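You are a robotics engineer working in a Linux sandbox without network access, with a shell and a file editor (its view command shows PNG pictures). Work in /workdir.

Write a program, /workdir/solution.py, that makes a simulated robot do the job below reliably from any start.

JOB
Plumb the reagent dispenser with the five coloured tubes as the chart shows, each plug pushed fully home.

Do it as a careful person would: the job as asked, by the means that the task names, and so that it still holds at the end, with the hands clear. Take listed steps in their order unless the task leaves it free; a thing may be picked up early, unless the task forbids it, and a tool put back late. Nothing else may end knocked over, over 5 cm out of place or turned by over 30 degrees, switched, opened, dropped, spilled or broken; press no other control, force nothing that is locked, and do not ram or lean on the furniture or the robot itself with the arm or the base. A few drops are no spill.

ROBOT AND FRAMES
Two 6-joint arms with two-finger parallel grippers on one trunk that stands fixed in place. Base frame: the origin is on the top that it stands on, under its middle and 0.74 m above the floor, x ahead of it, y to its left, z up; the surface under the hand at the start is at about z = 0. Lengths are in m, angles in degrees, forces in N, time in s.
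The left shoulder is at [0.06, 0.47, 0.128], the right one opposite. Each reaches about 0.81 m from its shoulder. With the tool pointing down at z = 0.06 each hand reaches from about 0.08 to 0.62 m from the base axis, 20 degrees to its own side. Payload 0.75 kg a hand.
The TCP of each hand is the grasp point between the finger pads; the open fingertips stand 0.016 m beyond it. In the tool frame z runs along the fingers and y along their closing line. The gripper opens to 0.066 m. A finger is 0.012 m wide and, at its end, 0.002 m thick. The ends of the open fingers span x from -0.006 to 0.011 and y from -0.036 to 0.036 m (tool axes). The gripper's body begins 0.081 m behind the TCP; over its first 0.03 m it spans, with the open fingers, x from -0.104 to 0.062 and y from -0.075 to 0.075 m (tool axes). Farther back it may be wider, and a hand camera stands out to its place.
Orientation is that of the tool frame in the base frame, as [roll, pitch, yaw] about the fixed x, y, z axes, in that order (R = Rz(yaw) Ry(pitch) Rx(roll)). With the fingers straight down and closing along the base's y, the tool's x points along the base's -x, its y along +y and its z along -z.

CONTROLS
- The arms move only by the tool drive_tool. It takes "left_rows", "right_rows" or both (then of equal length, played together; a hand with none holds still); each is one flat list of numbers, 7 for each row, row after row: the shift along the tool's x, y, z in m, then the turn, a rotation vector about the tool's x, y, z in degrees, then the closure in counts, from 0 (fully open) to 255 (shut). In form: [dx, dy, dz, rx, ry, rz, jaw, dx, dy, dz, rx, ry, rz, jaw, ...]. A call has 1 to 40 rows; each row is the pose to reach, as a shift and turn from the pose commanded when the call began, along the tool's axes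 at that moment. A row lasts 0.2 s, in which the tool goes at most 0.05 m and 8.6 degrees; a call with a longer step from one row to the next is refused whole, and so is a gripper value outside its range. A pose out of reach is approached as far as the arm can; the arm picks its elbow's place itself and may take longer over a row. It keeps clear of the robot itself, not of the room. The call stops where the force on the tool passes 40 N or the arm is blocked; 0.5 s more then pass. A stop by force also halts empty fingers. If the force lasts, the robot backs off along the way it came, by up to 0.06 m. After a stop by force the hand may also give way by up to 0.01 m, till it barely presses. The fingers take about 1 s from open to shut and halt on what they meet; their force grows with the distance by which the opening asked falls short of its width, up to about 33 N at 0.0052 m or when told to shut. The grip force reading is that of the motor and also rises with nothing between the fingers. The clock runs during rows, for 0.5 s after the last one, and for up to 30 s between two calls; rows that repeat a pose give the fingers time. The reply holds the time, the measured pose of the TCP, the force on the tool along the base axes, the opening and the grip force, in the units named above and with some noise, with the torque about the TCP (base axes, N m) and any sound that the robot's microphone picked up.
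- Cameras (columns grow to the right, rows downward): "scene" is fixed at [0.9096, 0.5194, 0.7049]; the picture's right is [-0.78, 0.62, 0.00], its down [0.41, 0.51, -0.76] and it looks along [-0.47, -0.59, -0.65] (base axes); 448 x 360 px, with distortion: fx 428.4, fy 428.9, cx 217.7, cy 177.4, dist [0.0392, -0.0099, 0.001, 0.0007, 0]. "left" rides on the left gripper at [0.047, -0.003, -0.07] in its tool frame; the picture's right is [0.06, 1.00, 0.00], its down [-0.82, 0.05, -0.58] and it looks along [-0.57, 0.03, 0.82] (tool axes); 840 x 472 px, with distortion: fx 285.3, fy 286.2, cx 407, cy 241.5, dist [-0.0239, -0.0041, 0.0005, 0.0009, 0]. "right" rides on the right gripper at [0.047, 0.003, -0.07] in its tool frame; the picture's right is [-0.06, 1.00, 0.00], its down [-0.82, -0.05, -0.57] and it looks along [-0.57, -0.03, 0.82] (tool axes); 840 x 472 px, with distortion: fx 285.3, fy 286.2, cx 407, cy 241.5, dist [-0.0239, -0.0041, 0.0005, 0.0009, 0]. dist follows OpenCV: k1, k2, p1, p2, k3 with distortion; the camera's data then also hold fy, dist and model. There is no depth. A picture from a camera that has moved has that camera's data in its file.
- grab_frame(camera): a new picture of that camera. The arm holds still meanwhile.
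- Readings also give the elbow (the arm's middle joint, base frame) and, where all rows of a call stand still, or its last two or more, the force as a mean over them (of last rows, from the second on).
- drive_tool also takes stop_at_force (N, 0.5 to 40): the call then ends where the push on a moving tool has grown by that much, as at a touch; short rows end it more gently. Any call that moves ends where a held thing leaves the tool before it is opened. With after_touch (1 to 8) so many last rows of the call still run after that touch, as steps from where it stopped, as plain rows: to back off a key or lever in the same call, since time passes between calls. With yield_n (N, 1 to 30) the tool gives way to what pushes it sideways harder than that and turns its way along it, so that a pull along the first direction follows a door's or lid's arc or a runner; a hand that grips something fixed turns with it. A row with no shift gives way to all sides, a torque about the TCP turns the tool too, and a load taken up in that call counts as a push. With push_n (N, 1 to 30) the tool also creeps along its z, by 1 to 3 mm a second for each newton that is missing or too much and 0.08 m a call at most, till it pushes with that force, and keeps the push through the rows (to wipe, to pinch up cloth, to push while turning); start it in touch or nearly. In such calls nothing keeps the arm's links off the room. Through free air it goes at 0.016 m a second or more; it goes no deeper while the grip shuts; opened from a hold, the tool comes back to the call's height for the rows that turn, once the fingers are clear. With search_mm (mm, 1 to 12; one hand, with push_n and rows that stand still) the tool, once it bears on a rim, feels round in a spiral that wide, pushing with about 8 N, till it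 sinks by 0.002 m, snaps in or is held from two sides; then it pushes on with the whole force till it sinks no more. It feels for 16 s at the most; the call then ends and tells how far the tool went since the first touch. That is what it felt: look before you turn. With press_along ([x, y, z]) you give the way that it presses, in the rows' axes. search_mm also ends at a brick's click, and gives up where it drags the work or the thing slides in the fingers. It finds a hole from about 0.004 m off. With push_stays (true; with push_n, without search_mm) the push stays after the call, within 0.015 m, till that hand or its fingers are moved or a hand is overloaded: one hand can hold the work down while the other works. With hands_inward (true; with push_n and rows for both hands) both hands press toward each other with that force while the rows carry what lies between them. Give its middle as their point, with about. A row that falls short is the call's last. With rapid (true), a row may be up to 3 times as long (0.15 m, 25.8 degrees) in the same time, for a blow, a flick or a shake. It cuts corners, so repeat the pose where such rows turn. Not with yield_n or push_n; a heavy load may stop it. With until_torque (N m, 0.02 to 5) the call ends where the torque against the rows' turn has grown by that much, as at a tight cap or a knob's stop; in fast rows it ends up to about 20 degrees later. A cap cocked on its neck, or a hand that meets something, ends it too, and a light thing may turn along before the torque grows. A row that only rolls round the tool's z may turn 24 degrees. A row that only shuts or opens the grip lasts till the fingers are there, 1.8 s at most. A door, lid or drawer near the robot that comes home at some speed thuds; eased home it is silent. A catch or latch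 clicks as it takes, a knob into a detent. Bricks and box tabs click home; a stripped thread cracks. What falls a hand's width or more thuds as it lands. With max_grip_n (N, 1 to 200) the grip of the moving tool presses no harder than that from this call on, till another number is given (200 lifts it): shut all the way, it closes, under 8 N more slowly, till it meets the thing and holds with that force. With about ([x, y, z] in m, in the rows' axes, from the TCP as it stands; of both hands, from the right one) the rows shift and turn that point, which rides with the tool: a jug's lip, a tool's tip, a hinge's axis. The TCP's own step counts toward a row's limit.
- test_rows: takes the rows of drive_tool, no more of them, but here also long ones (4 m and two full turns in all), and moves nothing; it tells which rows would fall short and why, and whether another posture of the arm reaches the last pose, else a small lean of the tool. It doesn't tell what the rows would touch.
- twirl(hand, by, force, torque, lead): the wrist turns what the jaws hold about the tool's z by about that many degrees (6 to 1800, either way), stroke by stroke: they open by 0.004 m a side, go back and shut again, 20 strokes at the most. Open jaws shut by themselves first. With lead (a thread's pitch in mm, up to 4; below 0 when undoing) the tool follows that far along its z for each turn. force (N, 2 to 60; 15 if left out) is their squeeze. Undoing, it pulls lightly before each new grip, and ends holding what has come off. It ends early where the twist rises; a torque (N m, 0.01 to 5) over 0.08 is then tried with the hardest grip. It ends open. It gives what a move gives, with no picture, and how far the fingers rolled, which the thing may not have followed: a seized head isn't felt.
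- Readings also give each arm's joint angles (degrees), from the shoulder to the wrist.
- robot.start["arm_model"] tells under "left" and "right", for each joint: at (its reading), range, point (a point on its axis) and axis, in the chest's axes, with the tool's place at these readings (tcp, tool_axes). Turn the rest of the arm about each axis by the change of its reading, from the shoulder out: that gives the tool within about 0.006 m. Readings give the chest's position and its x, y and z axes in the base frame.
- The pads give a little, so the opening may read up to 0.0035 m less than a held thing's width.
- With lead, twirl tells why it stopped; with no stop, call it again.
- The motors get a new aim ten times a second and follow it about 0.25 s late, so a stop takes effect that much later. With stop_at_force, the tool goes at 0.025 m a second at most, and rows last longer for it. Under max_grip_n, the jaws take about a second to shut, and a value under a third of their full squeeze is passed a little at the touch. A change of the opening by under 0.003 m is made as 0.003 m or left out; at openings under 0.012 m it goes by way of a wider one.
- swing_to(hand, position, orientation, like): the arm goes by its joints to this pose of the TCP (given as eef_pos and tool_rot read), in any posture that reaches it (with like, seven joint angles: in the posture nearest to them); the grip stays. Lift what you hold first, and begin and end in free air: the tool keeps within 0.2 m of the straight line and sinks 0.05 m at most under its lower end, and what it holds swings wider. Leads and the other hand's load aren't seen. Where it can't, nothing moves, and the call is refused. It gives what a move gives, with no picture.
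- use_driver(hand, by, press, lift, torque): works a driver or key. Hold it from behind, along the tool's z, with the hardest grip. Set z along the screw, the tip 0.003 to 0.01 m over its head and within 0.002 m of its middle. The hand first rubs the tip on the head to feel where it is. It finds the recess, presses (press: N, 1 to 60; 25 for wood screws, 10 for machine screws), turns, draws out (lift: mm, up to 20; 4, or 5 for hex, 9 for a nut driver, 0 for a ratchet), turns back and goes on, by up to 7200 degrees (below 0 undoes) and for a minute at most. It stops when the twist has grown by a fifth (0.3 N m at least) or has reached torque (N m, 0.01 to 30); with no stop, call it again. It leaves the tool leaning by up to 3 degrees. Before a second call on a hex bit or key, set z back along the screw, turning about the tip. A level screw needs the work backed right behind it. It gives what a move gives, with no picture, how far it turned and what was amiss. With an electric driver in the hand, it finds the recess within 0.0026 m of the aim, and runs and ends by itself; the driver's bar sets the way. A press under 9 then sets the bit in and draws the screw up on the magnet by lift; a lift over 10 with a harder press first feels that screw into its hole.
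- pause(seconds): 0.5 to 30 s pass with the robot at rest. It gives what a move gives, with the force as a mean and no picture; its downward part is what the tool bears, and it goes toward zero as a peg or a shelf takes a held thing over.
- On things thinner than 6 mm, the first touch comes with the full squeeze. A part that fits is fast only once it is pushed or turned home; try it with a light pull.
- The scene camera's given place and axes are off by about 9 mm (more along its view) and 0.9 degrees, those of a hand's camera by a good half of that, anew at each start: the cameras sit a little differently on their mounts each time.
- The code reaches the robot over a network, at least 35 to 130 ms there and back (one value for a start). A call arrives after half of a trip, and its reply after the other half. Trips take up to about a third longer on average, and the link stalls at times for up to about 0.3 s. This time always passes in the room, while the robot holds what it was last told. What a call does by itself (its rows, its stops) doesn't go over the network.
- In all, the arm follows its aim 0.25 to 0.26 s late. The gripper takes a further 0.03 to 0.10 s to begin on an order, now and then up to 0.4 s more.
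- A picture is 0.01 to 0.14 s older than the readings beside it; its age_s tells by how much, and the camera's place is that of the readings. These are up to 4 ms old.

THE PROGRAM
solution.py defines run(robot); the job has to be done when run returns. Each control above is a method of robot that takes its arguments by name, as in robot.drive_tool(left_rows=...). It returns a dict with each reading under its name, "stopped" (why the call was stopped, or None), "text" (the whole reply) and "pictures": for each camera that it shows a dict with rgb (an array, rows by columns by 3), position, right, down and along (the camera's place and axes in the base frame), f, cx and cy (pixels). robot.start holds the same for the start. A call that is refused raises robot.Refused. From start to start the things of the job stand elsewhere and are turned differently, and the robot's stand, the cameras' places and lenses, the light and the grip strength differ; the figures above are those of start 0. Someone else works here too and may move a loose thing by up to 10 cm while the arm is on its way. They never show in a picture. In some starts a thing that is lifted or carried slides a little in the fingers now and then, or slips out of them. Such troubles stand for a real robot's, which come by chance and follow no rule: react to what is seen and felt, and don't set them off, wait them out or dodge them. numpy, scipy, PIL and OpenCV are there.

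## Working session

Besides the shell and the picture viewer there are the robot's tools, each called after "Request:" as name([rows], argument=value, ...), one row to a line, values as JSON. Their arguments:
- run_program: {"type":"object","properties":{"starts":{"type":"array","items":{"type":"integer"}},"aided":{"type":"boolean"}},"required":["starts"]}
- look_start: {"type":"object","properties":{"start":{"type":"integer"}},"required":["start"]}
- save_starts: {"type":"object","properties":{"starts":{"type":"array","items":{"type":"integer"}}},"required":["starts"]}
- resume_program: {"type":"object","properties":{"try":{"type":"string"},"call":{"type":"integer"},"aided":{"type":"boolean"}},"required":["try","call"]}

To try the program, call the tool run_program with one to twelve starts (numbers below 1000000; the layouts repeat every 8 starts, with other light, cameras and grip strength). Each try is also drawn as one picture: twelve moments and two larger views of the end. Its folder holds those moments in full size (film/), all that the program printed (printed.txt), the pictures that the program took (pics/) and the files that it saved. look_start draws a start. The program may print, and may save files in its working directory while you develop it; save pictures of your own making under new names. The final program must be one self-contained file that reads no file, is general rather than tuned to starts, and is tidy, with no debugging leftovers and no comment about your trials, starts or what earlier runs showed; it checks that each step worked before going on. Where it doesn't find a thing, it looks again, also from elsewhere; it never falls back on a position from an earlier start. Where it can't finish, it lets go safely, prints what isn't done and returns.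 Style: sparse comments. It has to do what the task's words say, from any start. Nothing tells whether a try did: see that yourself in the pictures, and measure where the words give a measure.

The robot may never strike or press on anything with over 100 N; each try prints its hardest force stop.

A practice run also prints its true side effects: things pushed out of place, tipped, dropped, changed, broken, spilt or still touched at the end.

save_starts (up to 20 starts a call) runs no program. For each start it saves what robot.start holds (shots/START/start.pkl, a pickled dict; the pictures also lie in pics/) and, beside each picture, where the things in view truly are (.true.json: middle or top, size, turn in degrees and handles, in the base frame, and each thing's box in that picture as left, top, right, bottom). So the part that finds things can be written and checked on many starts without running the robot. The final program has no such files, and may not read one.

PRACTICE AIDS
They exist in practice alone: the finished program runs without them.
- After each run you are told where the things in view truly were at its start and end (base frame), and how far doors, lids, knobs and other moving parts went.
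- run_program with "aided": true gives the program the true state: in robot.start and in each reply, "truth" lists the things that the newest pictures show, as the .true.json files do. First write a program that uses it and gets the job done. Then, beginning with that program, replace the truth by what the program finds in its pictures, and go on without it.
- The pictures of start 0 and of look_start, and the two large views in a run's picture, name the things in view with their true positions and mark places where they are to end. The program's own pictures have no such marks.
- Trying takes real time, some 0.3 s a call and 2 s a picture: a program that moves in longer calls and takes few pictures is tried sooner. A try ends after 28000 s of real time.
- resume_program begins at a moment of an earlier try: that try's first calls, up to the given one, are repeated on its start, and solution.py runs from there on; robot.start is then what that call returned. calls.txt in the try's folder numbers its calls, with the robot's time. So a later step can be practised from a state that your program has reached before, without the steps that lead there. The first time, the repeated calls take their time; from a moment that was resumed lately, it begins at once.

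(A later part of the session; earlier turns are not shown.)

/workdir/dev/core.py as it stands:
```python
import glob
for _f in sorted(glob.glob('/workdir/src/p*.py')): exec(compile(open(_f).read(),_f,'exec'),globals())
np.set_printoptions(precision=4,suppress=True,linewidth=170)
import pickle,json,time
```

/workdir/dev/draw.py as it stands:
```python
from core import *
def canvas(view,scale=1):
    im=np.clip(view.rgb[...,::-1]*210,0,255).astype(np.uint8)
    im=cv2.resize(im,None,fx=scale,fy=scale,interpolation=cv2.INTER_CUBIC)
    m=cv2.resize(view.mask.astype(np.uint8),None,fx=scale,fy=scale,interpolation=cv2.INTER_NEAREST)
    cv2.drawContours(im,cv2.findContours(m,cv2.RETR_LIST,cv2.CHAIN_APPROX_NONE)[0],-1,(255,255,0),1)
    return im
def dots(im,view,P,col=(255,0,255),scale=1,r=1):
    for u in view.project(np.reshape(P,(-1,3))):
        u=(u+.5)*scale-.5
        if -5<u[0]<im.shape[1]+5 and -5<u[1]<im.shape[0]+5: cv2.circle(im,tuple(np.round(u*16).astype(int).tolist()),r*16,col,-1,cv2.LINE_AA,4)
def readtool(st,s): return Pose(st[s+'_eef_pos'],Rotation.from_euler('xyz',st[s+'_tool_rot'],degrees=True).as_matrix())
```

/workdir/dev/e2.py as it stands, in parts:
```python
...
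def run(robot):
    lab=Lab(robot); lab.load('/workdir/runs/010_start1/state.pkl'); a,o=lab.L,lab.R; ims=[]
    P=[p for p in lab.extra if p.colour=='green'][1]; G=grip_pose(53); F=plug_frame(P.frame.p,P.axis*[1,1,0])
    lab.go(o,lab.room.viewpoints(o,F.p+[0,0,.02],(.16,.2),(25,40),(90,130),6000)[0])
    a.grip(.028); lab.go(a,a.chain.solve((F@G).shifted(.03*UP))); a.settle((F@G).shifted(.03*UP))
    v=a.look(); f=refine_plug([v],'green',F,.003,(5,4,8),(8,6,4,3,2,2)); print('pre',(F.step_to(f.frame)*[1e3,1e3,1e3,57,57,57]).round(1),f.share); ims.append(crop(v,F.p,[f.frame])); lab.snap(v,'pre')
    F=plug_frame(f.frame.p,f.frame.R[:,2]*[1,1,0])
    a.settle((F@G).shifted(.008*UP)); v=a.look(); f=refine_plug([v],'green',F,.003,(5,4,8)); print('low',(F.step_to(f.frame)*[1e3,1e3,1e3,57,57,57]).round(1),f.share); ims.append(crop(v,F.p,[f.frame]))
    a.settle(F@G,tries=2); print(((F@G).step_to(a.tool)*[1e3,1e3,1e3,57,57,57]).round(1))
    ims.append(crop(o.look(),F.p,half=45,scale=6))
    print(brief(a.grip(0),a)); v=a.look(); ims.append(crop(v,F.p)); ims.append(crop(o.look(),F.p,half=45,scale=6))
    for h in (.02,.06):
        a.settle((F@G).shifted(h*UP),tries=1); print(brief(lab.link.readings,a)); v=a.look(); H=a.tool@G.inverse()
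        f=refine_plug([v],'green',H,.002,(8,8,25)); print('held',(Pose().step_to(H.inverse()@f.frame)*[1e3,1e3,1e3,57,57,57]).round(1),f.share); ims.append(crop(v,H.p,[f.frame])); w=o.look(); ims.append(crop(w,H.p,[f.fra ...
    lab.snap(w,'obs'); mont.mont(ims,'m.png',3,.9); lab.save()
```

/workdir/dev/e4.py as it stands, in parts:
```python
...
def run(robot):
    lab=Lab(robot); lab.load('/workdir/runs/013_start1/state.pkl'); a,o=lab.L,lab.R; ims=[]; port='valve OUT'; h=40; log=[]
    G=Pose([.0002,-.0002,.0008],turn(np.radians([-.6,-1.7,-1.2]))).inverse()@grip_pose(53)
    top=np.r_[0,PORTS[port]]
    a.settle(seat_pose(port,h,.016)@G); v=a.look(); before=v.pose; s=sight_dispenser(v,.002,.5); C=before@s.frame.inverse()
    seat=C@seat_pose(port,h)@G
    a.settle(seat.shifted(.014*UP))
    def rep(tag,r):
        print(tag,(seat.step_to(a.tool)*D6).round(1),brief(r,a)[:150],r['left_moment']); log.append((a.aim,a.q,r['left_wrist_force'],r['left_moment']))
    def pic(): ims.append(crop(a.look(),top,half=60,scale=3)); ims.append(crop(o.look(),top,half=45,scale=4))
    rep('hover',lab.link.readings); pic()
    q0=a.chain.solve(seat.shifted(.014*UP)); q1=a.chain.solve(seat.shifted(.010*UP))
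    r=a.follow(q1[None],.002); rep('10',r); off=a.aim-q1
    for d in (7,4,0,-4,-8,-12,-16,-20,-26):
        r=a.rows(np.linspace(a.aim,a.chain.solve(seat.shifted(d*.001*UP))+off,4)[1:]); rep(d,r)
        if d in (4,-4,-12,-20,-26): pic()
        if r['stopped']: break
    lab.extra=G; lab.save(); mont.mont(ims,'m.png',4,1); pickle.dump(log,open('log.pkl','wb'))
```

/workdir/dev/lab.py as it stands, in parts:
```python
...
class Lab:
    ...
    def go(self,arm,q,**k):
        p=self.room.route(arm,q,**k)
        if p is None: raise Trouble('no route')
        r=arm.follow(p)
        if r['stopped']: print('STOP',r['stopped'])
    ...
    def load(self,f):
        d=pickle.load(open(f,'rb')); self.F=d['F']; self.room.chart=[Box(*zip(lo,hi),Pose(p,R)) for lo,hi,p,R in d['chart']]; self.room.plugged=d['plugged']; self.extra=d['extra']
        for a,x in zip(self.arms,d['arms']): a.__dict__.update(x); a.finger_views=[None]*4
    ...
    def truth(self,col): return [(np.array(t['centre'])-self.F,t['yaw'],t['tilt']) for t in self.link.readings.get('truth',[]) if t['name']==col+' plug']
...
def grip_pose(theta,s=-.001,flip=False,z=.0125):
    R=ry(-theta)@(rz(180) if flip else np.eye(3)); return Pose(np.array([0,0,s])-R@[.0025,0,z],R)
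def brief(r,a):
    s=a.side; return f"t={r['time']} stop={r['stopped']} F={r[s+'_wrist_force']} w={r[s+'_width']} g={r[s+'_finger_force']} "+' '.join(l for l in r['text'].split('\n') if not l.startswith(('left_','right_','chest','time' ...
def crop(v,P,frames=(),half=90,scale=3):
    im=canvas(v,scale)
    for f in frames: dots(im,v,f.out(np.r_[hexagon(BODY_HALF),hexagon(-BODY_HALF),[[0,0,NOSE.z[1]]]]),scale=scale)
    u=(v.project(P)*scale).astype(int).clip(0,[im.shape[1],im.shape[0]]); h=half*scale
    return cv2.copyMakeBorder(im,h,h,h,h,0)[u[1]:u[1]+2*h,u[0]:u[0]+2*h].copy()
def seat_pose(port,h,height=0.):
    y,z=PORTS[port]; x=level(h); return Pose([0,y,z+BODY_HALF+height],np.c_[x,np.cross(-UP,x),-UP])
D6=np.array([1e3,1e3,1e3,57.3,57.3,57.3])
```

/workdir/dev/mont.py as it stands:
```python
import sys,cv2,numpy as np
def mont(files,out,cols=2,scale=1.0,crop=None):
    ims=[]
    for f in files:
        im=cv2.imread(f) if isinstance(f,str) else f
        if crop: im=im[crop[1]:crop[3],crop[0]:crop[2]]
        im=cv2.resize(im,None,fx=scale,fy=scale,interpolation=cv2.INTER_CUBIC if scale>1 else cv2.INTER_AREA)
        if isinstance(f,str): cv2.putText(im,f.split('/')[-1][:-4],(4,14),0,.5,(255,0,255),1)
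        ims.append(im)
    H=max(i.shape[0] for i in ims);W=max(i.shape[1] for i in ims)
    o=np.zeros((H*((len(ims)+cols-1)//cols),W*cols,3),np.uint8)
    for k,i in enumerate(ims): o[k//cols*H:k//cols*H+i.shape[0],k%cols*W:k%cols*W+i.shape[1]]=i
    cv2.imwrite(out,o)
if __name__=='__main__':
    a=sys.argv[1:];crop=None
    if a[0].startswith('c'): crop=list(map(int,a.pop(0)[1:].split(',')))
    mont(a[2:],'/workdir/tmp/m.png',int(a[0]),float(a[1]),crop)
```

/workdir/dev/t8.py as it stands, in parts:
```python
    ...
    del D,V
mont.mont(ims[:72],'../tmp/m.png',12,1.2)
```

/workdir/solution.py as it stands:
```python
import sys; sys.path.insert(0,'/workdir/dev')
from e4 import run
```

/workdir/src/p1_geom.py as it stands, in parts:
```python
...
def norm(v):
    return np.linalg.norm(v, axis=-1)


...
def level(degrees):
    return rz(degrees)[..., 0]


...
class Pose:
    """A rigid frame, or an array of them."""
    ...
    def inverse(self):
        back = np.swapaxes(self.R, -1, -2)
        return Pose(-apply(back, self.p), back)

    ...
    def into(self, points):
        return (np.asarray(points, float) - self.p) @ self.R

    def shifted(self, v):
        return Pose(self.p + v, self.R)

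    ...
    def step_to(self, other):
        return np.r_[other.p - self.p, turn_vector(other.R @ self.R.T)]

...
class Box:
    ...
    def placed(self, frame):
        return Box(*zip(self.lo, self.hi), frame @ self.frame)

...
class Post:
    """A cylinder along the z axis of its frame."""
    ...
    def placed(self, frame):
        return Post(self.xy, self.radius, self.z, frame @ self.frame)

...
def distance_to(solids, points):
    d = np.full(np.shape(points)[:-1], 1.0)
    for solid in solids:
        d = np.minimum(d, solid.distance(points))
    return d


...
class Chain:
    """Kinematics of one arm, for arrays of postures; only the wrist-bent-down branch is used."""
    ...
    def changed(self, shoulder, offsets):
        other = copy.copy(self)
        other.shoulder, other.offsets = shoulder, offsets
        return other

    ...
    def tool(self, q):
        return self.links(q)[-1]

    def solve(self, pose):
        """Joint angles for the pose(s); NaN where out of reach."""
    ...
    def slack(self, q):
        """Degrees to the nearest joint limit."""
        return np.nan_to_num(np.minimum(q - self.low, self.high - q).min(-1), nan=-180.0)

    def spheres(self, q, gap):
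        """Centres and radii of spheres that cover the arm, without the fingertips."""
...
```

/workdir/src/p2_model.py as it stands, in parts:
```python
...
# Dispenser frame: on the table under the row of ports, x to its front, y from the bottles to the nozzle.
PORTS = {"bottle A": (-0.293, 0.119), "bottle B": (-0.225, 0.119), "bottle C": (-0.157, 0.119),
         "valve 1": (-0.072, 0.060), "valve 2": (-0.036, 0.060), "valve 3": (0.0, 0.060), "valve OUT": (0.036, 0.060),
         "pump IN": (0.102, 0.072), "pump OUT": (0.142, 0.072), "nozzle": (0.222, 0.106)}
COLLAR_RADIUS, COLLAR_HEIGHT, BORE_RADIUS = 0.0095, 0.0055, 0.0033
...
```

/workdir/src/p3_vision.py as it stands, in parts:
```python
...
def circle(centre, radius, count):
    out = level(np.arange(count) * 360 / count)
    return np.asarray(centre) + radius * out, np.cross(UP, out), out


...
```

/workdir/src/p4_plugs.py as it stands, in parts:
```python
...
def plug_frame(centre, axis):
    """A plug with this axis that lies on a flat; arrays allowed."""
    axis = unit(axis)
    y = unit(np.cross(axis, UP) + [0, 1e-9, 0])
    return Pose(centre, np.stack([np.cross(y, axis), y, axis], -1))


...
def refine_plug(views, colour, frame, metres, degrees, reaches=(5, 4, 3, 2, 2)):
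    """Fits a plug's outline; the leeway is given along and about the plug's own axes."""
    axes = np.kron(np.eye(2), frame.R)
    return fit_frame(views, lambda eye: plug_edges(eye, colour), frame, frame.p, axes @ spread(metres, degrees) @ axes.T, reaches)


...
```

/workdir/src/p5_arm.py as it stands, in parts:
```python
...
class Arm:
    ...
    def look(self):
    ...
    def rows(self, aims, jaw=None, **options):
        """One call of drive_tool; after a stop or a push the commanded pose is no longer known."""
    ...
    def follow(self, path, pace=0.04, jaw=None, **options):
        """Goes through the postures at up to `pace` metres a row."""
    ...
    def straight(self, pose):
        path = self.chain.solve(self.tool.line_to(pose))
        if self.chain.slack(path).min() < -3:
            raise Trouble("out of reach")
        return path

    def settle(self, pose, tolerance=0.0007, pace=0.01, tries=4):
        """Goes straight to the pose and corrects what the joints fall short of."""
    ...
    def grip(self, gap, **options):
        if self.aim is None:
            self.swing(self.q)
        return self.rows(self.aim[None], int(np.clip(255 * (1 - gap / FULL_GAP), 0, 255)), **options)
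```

View /workdir/runs/014_start1/m.png

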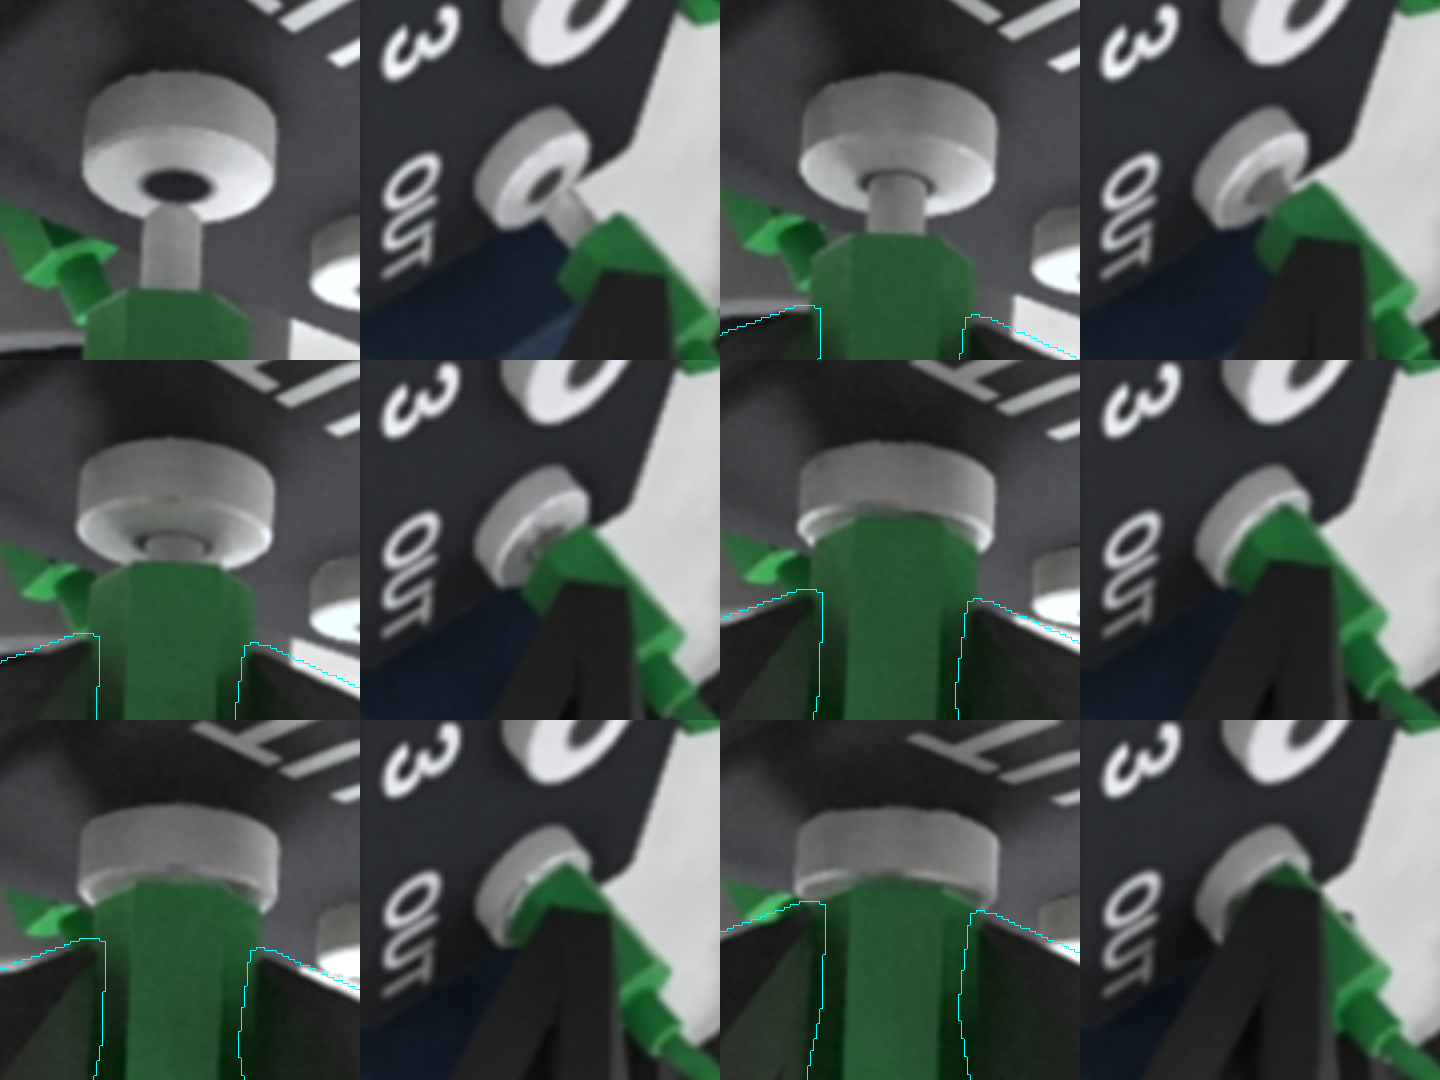

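```bash
cd /workdir; cat runs/014_start1/calls.txt | sed -n '65,$p' | tr '\n' ';'; python3 - <<'EOF'
import sys; sys.path.insert(0,'/workdir/dev')
from draw import *
L=pickle.load(open('/workdir/runs/014_start1/log.pkl','rb')); st=pickle.load(open('/workdir/shots/1/start.pkl','rb')); ch=Chain(st,'left')
for aim,q,F,M in L:
    t=ch.tool(q); J=np.array([t.step_to(ch.tool(q+d))/np.radians(.01) for d in np.eye(6)*.01])
    print((q-aim).round(2),(J@np.r_[F,M]).round(2))
print(q)
EOF
```

```text
65 97.9 s drive_tool;66 98.6 s drive_tool;67 99.4 s drive_tool;68 100.1 s drive_tool;69 100.2 s grab_frame;70 101.1 s drive_tool;71 101.9 s drive_tool;72 102.6 s drive_tool;73 103.4 s drive_tool;74 103.4 s grab_frame;75 103.5 s grab_frame;76 104.5 s drive_tool;77 105.7 s drive_tool;78 106.8 s drive_tool;79 106.9 s grab_frame;80 107.0 s grab_frame;81 108.2 s drive_tool;82 109.3 s drive_tool;83 109.4 s grab_frame;84 109.4 s grab_frame;85 110.6 s drive_tool;86 111.8 s drive_tool;87 111.8 s grab_frame;88 111.9 s grab_frame;89 113.1 s drive_tool;90 114.3 s drive_tool;91 114.3 s grab_frame;92 114.4 s grab_frame;93 115.6 s drive_tool;94 115.6 s grab_frame;95 115.7 s grab_frame;[-0.21  0.84  0.98 -0.23 -0.34 -0.38] [ 0.35  0.53  1.1  -0.54  0.16 -0.07]
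[ 0.41  0.28 -0.13 -0.72 -0.09  0.73] [ 0.19 -0.59 -0.71  0.34  0.11  0.02]
[ 0.41  0.09 -0.08 -0.5   0.15  0.73] [ 0.24 -1.23 -1.14  0.67  0.32  0.07]
[ 0.33  0.02 -0.19 -0.57  0.41  0.78] [-0.16 -2.13 -0.8   0.45  0.93  0.1 ]
[ 0.25 -0.26 -0.17 -0.48  0.63  0.88] [-0.65 -3.24 -1.85  0.83  1.03  0.11]
[ 0.13 -0.55 -0.18 -0.4   1.01  0.93] [-0.23 -4.86 -1.62  0.86  2.02  0.17]
[-0.01 -0.43 -0.08 -0.09  1.15  0.34] [-0.52 -5.3  -2.18  1.05  2.04  0.1 ]
[-0.11 -0.96 -0.04 -0.01  1.48  0.39] [-0.73 -6.82 -1.81  0.93  2.87  0.2 ]
[-0.19 -1.32 -0.16  0.03  2.03  0.51] [-0.5  -8.27 -1.38  0.88  3.98  0.22]
[-0.24 -1.6  -0.16  0.28  2.34  0.53] [ 0.01 -9.3  -1.22  1.07  4.83  0.28]
[-0.23 -1.6  -0.33  0.45  2.93  0.34] [-0.1  -9.99 -1.45  1.09  5.34  0.13]
[  53.6375   13.4122  121.3026   67.0913   64.6075 -126.9789]
```

```bash
cd /workdir; cat >> dev/lab.py <<'EOF'
def pick(lab,a,P,theta=53):
    G=grip_pose(theta); F=plug_frame(P.frame.p,P.axis*[1,1,0])
    a.grip(.028); lab.go(a,a.chain.solve((F@G).shifted(.03*UP))); a.settle((F@G).shifted(.02*UP),tries=1)
    v=a.look(); f=refine_plug([v],P.colour,F,.003,(5,4,8),(8,6,4,3,2,2)); F=plug_frame(f.frame.p,f.frame.R[:,2]*[1,1,0])
    a.settle(F@G,tries=2); a.grip(0); a.settle((F@G).shifted(.04*UP),tries=1); return G
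EOF
cat > dev/e5.py <<'EOF'
from lab import *
import mont
def run(robot):
    lab=Lab(robot); lab.load('/workdir/runs/010_start1/state.pkl'); a,o=lab.L,lab.R; ims=[]
    for col,k in (('blue',0),('yellow',1)):
        P=[p for p in lab.extra if p.colour==col and p.frame.p[2]<.02][k]; G=pick(lab,a,P)
        x=level(80); V=Pose([.19,.12,.19 if col=='blue' else .22],np.c_[x,np.cross(-UP,x),-UP])
        if col=='blue': lab.go(o,o.chain.solve(Pose([.2,-.16,.25],rz(90)@ry(90)@rz(180)@ry(10))))
        lab.go(a,a.chain.solve(V@G))
        def rep(tag):
            robot.pause(seconds=1.5); w=o.look(); H=a.tool@G.inverse()
            T=lab.truth(col); tube=[t for t in lab.link.readings['truth'] if t['name']==col+' tube']
            print(col,tag,[((V.into(c)*1e3).round(),t) for c,y,t in T if norm(c-H.p)>.012],[(V.into(np.array(t['centre'])-lab.F)*1e3).round() for t in tube])
            ims.append(canvas(w)[:,170:670])
        rep('up')
        for name,R in (('+x',ry(-28)),('+y',rx(28)),('-y',rx(-28))):
            try:
                a.follow(a.straight(V@Pose((0,0,0),R)@G)); rep(name); a.follow(a.straight(V@G)); rep('back')
            except Trouble as e: print(name,e)
        F=plug_frame(P.frame.p,P.axis*[1,1,0]); lab.go(a,a.chain.solve((F@G).shifted(.05*UP))); a.settle((F@G).shifted(.002*UP),tries=1); a.grip(.028); a.settle((F@G).shifted(.05*UP),tries=1)
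        robot.grab_frame(camera='scene')
    mont.mont(ims,'m.png',5,.6)
EOF
sed -i 's/e4/e5/' solution.py
```

```text
(no output)
```

Request:
resume_program(try="010_start1", call=30, aided=true)

```text
start 1: the program ran to its end; ended at 157 s after 69 calls; force stops 0; side effects: none; picture: runs/015_start1/film.png
truly, at the start (base frame, m): red tube middle [0.206, -0.223, 0.004]; red plug middle [0.25, -0.11, 0.007], turned -16.0 degrees; red plug middle [0.219, -0.098, 0.007], turned -13.0 degrees; yellow tube middle [0.262, 0.153, 0.003]; yellow plug middle [0.252, 0.033, 0.007], turned -48.0 degrees; yellow plug middle [0.219, 0.048, 0.007], turned -128.0 degrees; blue tube middle [0.327, 0.291, 0.003]; blue plug middle [0.333, 0.202, 0.007], turned -93.0 degrees; blue plug middle [0.298, 0.207, 0.007], turned -144.0 degrees; green tube middle [0.268, 0.034, 0.003]; green plug middle [0.243, -0.032, 0.007], turned -37.0 degrees; green plug middle [0.207, -0.025, 0.007], turned -123.0 degrees; orange tube middle [0.279, -0.289, 0.003]; orange plug middle [0.322, -0.211, 0.007], turned -96.0 degrees; orange plug middle [0.296, -0.204, 0.007], turned -120.0 degrees; rinse bottle middle [0.125, -0.107, 0.064], turned 90.0 degrees
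truly, at the end (base frame, m): red tube middle [0.206, -0.223, 0.004]; red plug middle [0.25, -0.11, 0.007], turned -16.0 degrees; red plug middle [0.219, -0.098, 0.007], turned -13.0 degrees; yellow tube middle [0.349, 0.118, -0.051]; yellow plug middle [0.242, 0.023, 0.013], turned -22.0 degrees; yellow plug middle [0.369, 0.132, -0.228], turned -61.0 degrees; blue plug middle [0.334, 0.2, 0.007], turned -29.0 degrees; blue plug middle [0.312, 0.153, 0.007], turned -63.0 degrees; green tube middle [0.269, 0.033, 0.003]; green plug middle [0.243, -0.032, 0.007], turned -45.0 degrees; green plug middle [0.208, -0.027, 0.007], turned -149.0 degrees; orange tube middle [0.279, -0.289, 0.003]; orange plug middle [0.322, -0.211, 0.007], turned -96.0 degrees; orange plug middle [0.296, -0.204, 0.007], turned -120.0 degrees; rinse bottle middle [0.125, -0.107, 0.064], turned 90.0 degrees; dye bottle middle [0.125, -0.175, 0.064], turned 90.0 degrees
blue up [(array([ -2.,  51., 141.]), 12)] [array([-9., 63., 14.])]
blue +x [(array([ 16.,  48., 154.]), 14)] [array([29., 61., 24.])]
blue back [(array([  2.,  45., 153.]), 12)] [array([-5., 61., 23.])]
blue +y [(array([ 10.,  50., 170.]), 17)] [array([ 1., 73., 40.])]
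blue back [(array([  1.,  46., 156.]), 12)] [array([-5., 61., 25.])]
blue -y [(array([ -3.,  36., 142.]), 11)] [array([-5., 46., 14.])]
blue back [(array([ -3.,  36., 162.]), 14)] [array([-5., 57., 31.])]
yellow up [(array([ -2.,  75., 310.]), 9)] [array([-14.,  70., 107.])]
yellow +x [(array([  2.,  73., 317.]), 10)] [array([ 10.,  67., 112.])]
yellow back [(array([  5.,  74., 320.]), 10)] [array([ -8.,  64., 114.])]
yellow +y [(array([  2.,  69., 336.]), 9)] [array([ -8.,  68., 129.])]
yellow back [(array([  1.,  74., 323.]), 10)] [array([-10.,  65., 116.])]
yellow -y [(array([  1.,  78., 313.]), 12)] [array([-11.,  58., 108.])]
yellow back [(array([ -0.,  74., 322.]), 10)] [array([-10.,  65., 116.])]
```

View /workdir/runs/015_start1/m.png

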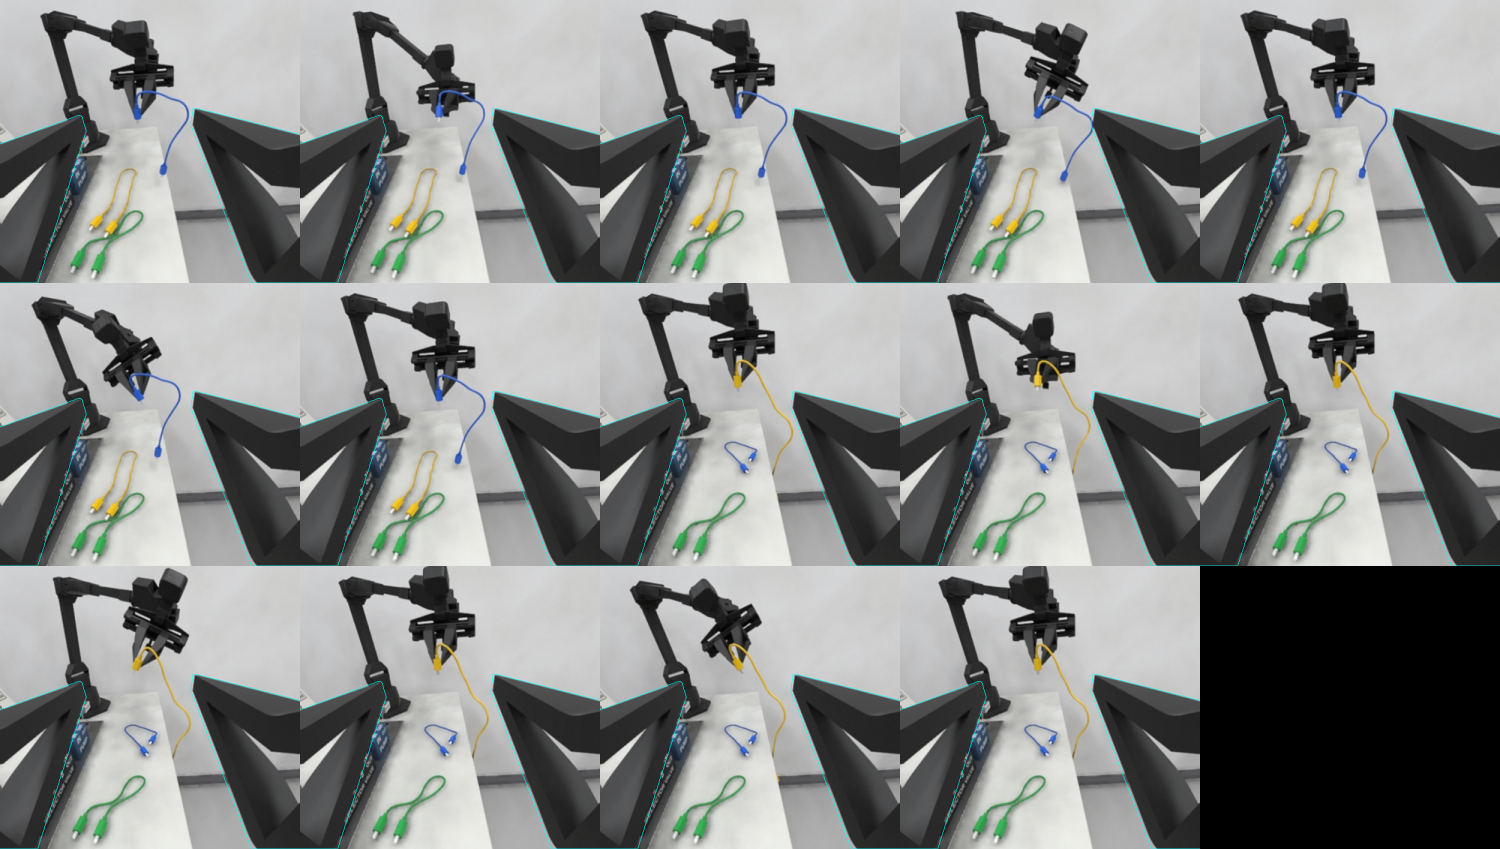

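```bash
cd /workdir/dev; cat > lay.py <<'EOF'
from draw import *
import mont,glob
C=dict(red=(0,0,220),orange=(0,130,255),yellow=(0,200,220),green=(0,160,0),blue=(220,60,0)); ims=[]
for n in range(8):
    F=np.array([.125,.05,0]) if n in (1,6,7) else np.array([.375,0,0]); T={}
    for m in range(n,36,8):
      for f in glob.glob(f'../shots/{m}/pics/*.true.json'):
        for t in json.load(open(f))['things']: T[t['name'],tuple(np.round(t['centre'],2))]=t
    im=np.full((260,700,3),255,np.uint8); px=lambda p:(int(350+(p[1]-F[1])*800),int(45+(p[0]-F[0])*800))
    for b in DISPENSER[:5]: cv2.rectangle(im,px(b.lo+F),px(b.hi+F),(120,)*3,1)
    for y,z in PORTS.values(): cv2.circle(im,px(F+[0,y,0]),7,(0,0,0),1)
    cv2.line(im,px(F+[.265,-1,0]),px(F+[.265,1,0]),(0,0,0))
    for (k,_),t in T.items():
        c=C.get(k.split()[0])
        if 'tube' in k and 'corners' in t: cv2.polylines(im,[np.array([px(p) for p in t['corners']])],True,c,1)
        if 'plug' in k: cv2.circle(im,px(t['centre']),7,c,-1)
    cv2.putText(im,str(n),(5,20),0,.7,(0,0,0)); ims.append(im)
mont.mont(ims,'../tmp/m.png',2,1)
EOF
python3 lay.py
```

```text
(no output)
```

View /workdir/tmp/m.png

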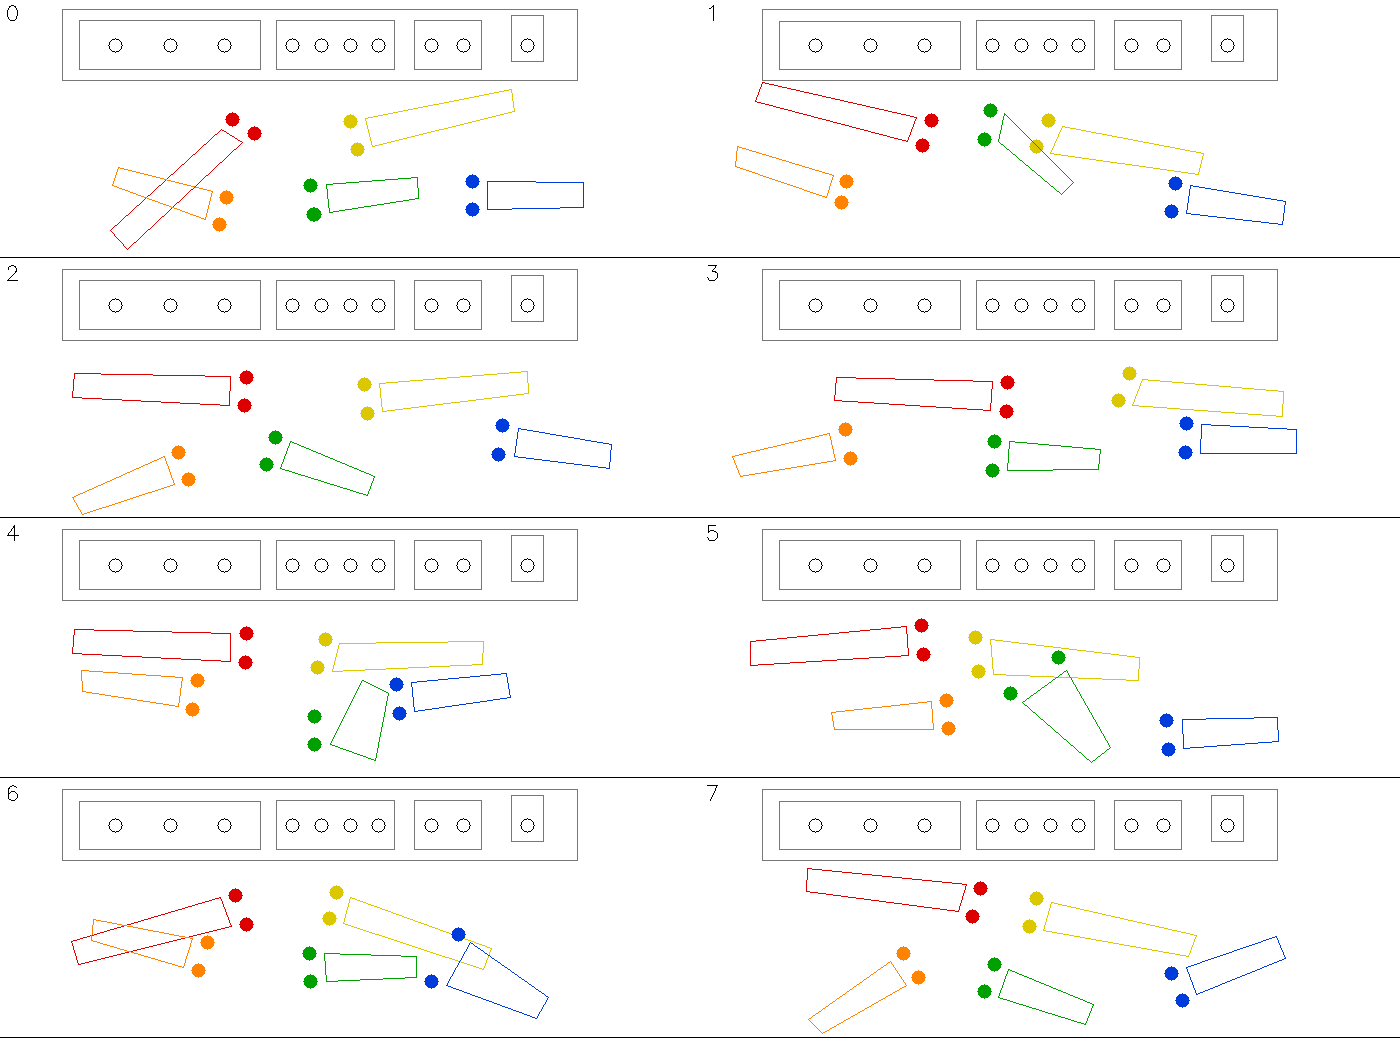

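```bash
cd /workdir/dev; cat > reach.py <<'EOF'
from lab import *
st=pickle.load(open('../shots/3/start.pkl','rb'))
def setup(F):
    ch={s:Chain(st,s) for s in SIDES}
    for s in SIDES: ch[s]=ch[s].changed(ch[s].shoulder.shifted(-F),np.zeros(6))
    W=DISPENSER+[TABLE,MAST.placed(Pose(-F))]
    if F[0]>.3: W=W+[Box((-.2,0),(-.06,.36),(-.1,.29),Pose([-.09,0,0],ry(-26)))]
    return ch,W
def stems(pl): return [Post((0,PORTS[p][0]),.008,(0,PORTS[p][1]+.021)) for p in pl]+[Post((0,PORTS[p][0]),.0034,(0,PORTS[p][1]+.045)) for p in pl]
def table(ch,W,s,port,pl,flip,th):
    H=np.arange(-180,180,10); out=''
    for h in H:
        T=seat_pose(port,h)@grip_pose(th,flip=flip); q=ch[s].solve(T)
        if ch[s].slack(q)<0: out+=' ' if np.isnan(q).any() or q[2]<22 else 'j'; continue
        c,r=ch[s].spheres(q,.02); d=(distance_to(W+stems(pl),c)-r); d=np.r_[d[2:8],d[20:26].min(),d[8:18],d[26:]].min() if 0 else (np.where(np.isin(np.arange(len(r)),[0,1,16,17]),(distance_to(stems(pl),c)-r),d)).min()
        out+='.' if d<0 else str(min(9,int(d*1000/2)))
    return out
if __name__=='__main__':
  for F in (np.array([.375,0,0]),):
    ch,W=setup(F); print(' '*44+'-180     -90      0        90')
    for s,port,pl in (('left','valve 1',[]),('left','valve 2',['valve 1']),('left','valve 3',['valve 2']),('left','valve 3',['valve OUT']),('left','valve OUT',['valve 3']),('right','valve OUT',['valve 3']),('right','pump IN',['valve 3','valve 2','valve OUT']),('left','pump IN',['pump OUT','nozzle']),('right','pump OUT',['valve 3','valve 2']),('right','pump OUT',['pump IN']),('left','pump OUT',['nozzle','pump IN']),('right','nozzle',[]),('left','bottle C',[]),('right','bottle B',['bottle A','bottle C'])):
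        for flip,th in ((0,53),(0,65),(1,40),(1,55)): print(f'{s:5} {port:9} {",".join(p[0]+p[-2:].strip() for p in pl):14} {"BA"[flip]}{th}'.ljust(43),'|'+table(ch,W,s,port,pl,flip,th)+'|')
EOF
python3 reach.py; cat > e6.py <<'EOF'
from lab import *
import mont
def run(robot):
    lab=Lab(robot); lab.load('/workdir/runs/014_start1/state.pkl'); a,o=lab.L,lab.R; port='valve OUT'; ims=[]; top=np.r_[0,PORTS[port]]
    a.aim=pickle.load(open('/workdir/runs/014_start1/log.pkl','rb'))[6][0]; seat=a.tool; base=a.nominal.tool(a.aim)
    for d in (8,12,16,20,24,28,32,36,40,46,52):
        r=a.rows(np.linspace(a.aim,a.nominal.solve(base.shifted(d*.001*UP)),3)[1:]); print(d,(seat.step_to(a.tool)*D6).round(1),brief(r,a).replace("left joints allow a turn about the tool's z of","")[:150])
        if r['stopped'] or a.tool.p[2]>seat.p[2]+.02: break
    mont.mont([crop(a.look(),top,half=60,scale=3),crop(o.look(),top,half=45,scale=4)],'m.png',2,1)
EOF
sed -i 's/e5/e6/' ../solution.py
```

```text
                                            -180     -90      0        90
left  valve 1                  B53          |..                     ....03jjj....|
left  valve 1                  B65          |..                     ......1j.....|
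left  valve 1                  A40          |..                      ....01j1....|
left  valve 1                  A55          |..                     ......jjj....|
left  valve 2   v1             B53          |...                   ....378jjj1...|
left  valve 2   v1             B65          |...                   j...0.02j0....|
left  valve 2   v1             A40          |...                   ....1579j7....|
left  valve 2   v1             A55          |...                   .......jjj....|
left  valve 3   v2             B53          |....                  ...43236jj3...|
left  valve 3   v2             B65          |....                  ........30....|
left  valve 3   v2             A40          |....                 ....4787997....|
left  valve 3   v2             A55          |....                  ........jj....|
left  valve 3   vUT            B53          |....                  .....2..jj....|
left  valve 3   vUT            B65          |....                  ..............|
left  valve 3   vUT            A40          |....                 .....131.......|
left  valve 3   vUT            A55          |....                  ........jj....|
left  valve OUT v3             B53          |.....                ...343234jj3...|
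left  valve OUT v3             B65          |.....                ...............|
left  valve OUT v3             A40          |......              ....55000287....|
left  valve OUT v3             A55          |.....                ...331113jj....|
right valve OUT v3             B53          |.....jjj.2.....                   ..|
right valve OUT v3             B65          |......j.......j                   ..|
right valve OUT v3             A40          |......j........                   ..|
right valve OUT v3             A55          |.....jjj.......                   ..|
right pump IN   v3,v2,vUT      B53          |....40j.0.0..                       |
right pump IN   v3,v2,vUT      B65          |.....0j......                       |
right pump IN   v3,v2,vUT      A40          | ...22j10101                        |
right pump IN   v3,v2,vUT      A55          |.....0jj.....                       |
left  pump IN   pUT,nle        B53          |........           ...........jjj...|
left  pump IN   pUT,nle        B65          |.......             ...........j....|
left  pump IN   pUT,nle        A40          |.........         ........1.0..j....|
left  pump IN   pUT,nle        A55          |.......j           j...........j....|
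right pump OUT  v3,v2          B53          |  ..07778987                        |
right pump OUT  v3,v2          B65          | ....0jj4343                        |
right pump OUT  v3,v2          A40          |   .29j9.0.                         |
right pump OUT  v3,v2          A55          |  ...0j3...3                        |
right pump OUT  pIN            B53          |  .......2..                        |
right pump OUT  pIN            B65          | .....jj.2..                        |
right pump OUT  pIN            A40          |   ...j.141                         |
right pump OUT  pIN            A55          |  ....j..0..                        |
left  pump OUT  nle,pIN        B53          |.........j        j.32.........jj...|
left  pump OUT  nle,pIN        B65          |........j          j32.........j....|
left  pump OUT  nle,pIN        A40          |..........jjj  jj...3211.......j1...|
left  pump OUT  nle,pIN        A55          |........jj        j.32.........j....|
right nozzle                   B53          |                                    |
right nozzle                   B65          |    ..5789                          |
right nozzle                   A40          |                                    |
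right nozzle                   A55          |     .799                           |
left  bottle C                 B53          |                          ........  |
left  bottle C                 B65          |                         ....jj.... |
left  bottle C                 A40          |                            ..j..   |
left  bottle C                 A55          |                          ......... |
right bottle B  bA,bC          B53          |999jj1...4...15899jjjjjjjjj4...15899|
right bottle B  bA,bC          B65          |9998j....3....489jjjjjjjjjjj....4899|
right bottle B  bA,bC          A40          |9999j1.03830.1599999jjjj.03830.15999|
right bottle B  bA,bC          A55          |999jj0...4...0589jjjjjjjjjj4...05899|
```

Request:
resume_program(try="014_start1", call=85)

```text
start 1: the program ran to its end; ended at 119 s after 11 calls; force stops 0; side effects: plumb green tube a is still touched; picture: runs/016_start1/film.png
truly, at the start (base frame, m): red tube middle [0.206, -0.223, 0.004]; red plug middle [0.25, -0.11, 0.007], turned -16.0 degrees; red plug middle [0.219, -0.098, 0.007], turned -13.0 degrees; yellow tube middle [0.262, 0.153, 0.003]; yellow plug middle [0.252, 0.033, 0.007], turned -48.0 degrees; yellow plug middle [0.219, 0.048, 0.007], turned -128.0 degrees; blue tube middle [0.327, 0.291, 0.003]; blue plug middle [0.333, 0.202, 0.007], turned -93.0 degrees; blue plug middle [0.298, 0.207, 0.007], turned -144.0 degrees; green tube middle [0.268, 0.034, 0.003]; green plug middle [0.243, -0.032, 0.007], turned -37.0 degrees; green plug middle [0.207, -0.025, 0.007], turned -123.0 degrees; orange tube middle [0.279, -0.289, 0.003]; orange plug middle [0.322, -0.211, 0.007], turned -96.0 degrees; orange plug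 middle [0.296, -0.204, 0.007], turned -120.0 degrees; rinse bottle middle [0.125, -0.107, 0.064], turned 90.0 degrees
truly, at the end (base frame, m): red tube middle [0.206, -0.223, 0.004]; red plug middle [0.25, -0.11, 0.007], turned -16.0 degrees; red plug middle [0.219, -0.098, 0.007], turned -13.0 degrees; yellow tube middle [0.262, 0.154, 0.003]; yellow plug middle [0.252, 0.033, 0.007], turned -94.0 degrees; yellow plug middle [0.219, 0.048, 0.007], turned -121.0 degrees; blue tube middle [0.327, 0.291, 0.003]; green tube middle [0.082, 0.079, 0.135]; green plug middle [0.125, 0.089, 0.092], turned -139.0 degrees; green plug middle [0.083, 0.078, 0.043], turned -151.0 degrees; orange tube middle [0.279, -0.289, 0.003]; orange plug middle [0.322, -0.211, 0.007], turned -96.0 degrees; orange plug middle [0.296, -0.204, 0.007], turned -120.0 degrees; rinse bottle middle [0.125, -0.107, 0.064], turned 90.0 degrees; dye bottle middle [0.125, -0.175, 0.064], turned 90.0 degrees; buffer bottle middle [0.125, -0.243, 0.064], turned 90.0 degrees
8 [-0.  -0.1  0.   0.3  0.3  0.4] t=111.6 stop=None F=[-0.4, -0.1, 4.1] w=0.0148 g=25.9 : [50.0, -290.0]
12 [ 0.  -0.1  0.1  0.7  0.3  0.7] t=112.6 stop=None F=[-1.4, -2.8, -1.0] w=0.0148 g=26.0 : [50.0, -290.0]
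16 [-0.  -0.2  0.2  1.   0.2  0.7] t=113.5 stop=None F=[-1.1, -5.9, -4.8] w=0.0148 g=26.1 : [50.0, -290.0]
20 [-0.  -0.3  0.3  1.5  0.2  0.8] t=114.4 stop=None F=[-0.3, -9.2, -10.6] w=0.0148 g=26.1 : [50.0, -290.0]
24 [-0.3 -0.5  2.1  1.8 -0.   0.8] t=115.4 stop=None F=[0.0, -10.9, -12.5] w=0.0148 g=26.3 : [50.0, -290.0]
28 [ 0.3  1.9 10.7  1.5 -0.   0.4] t=116.3 stop=None F=[-1.0, -1.1, -3.4] w=0.0148 g=26.2 : [50.0, -290.0] heard: pop
32 [ 0.2  2.9 13.4  1.8  0.   0.5] t=117.3 stop=None F=[-1.0, -0.9, -3.6] w=0.0148 g=26.4 : [50.0, -290.0]
36 [-0.1  3.3 17.4  1.9  0.   0.6] t=118.2 stop=None F=[0.1, -0.1, -4.4] w=0.0148 g=25.7 : [50.0, -290.0]
40 [ 0.1  2.7 22.1  1.9  0.   0.6] t=119.1 stop=None F=[-0.3, 0.7, -4.3] w=0.0148 g=25.7 : [50.0, -290.0]
```

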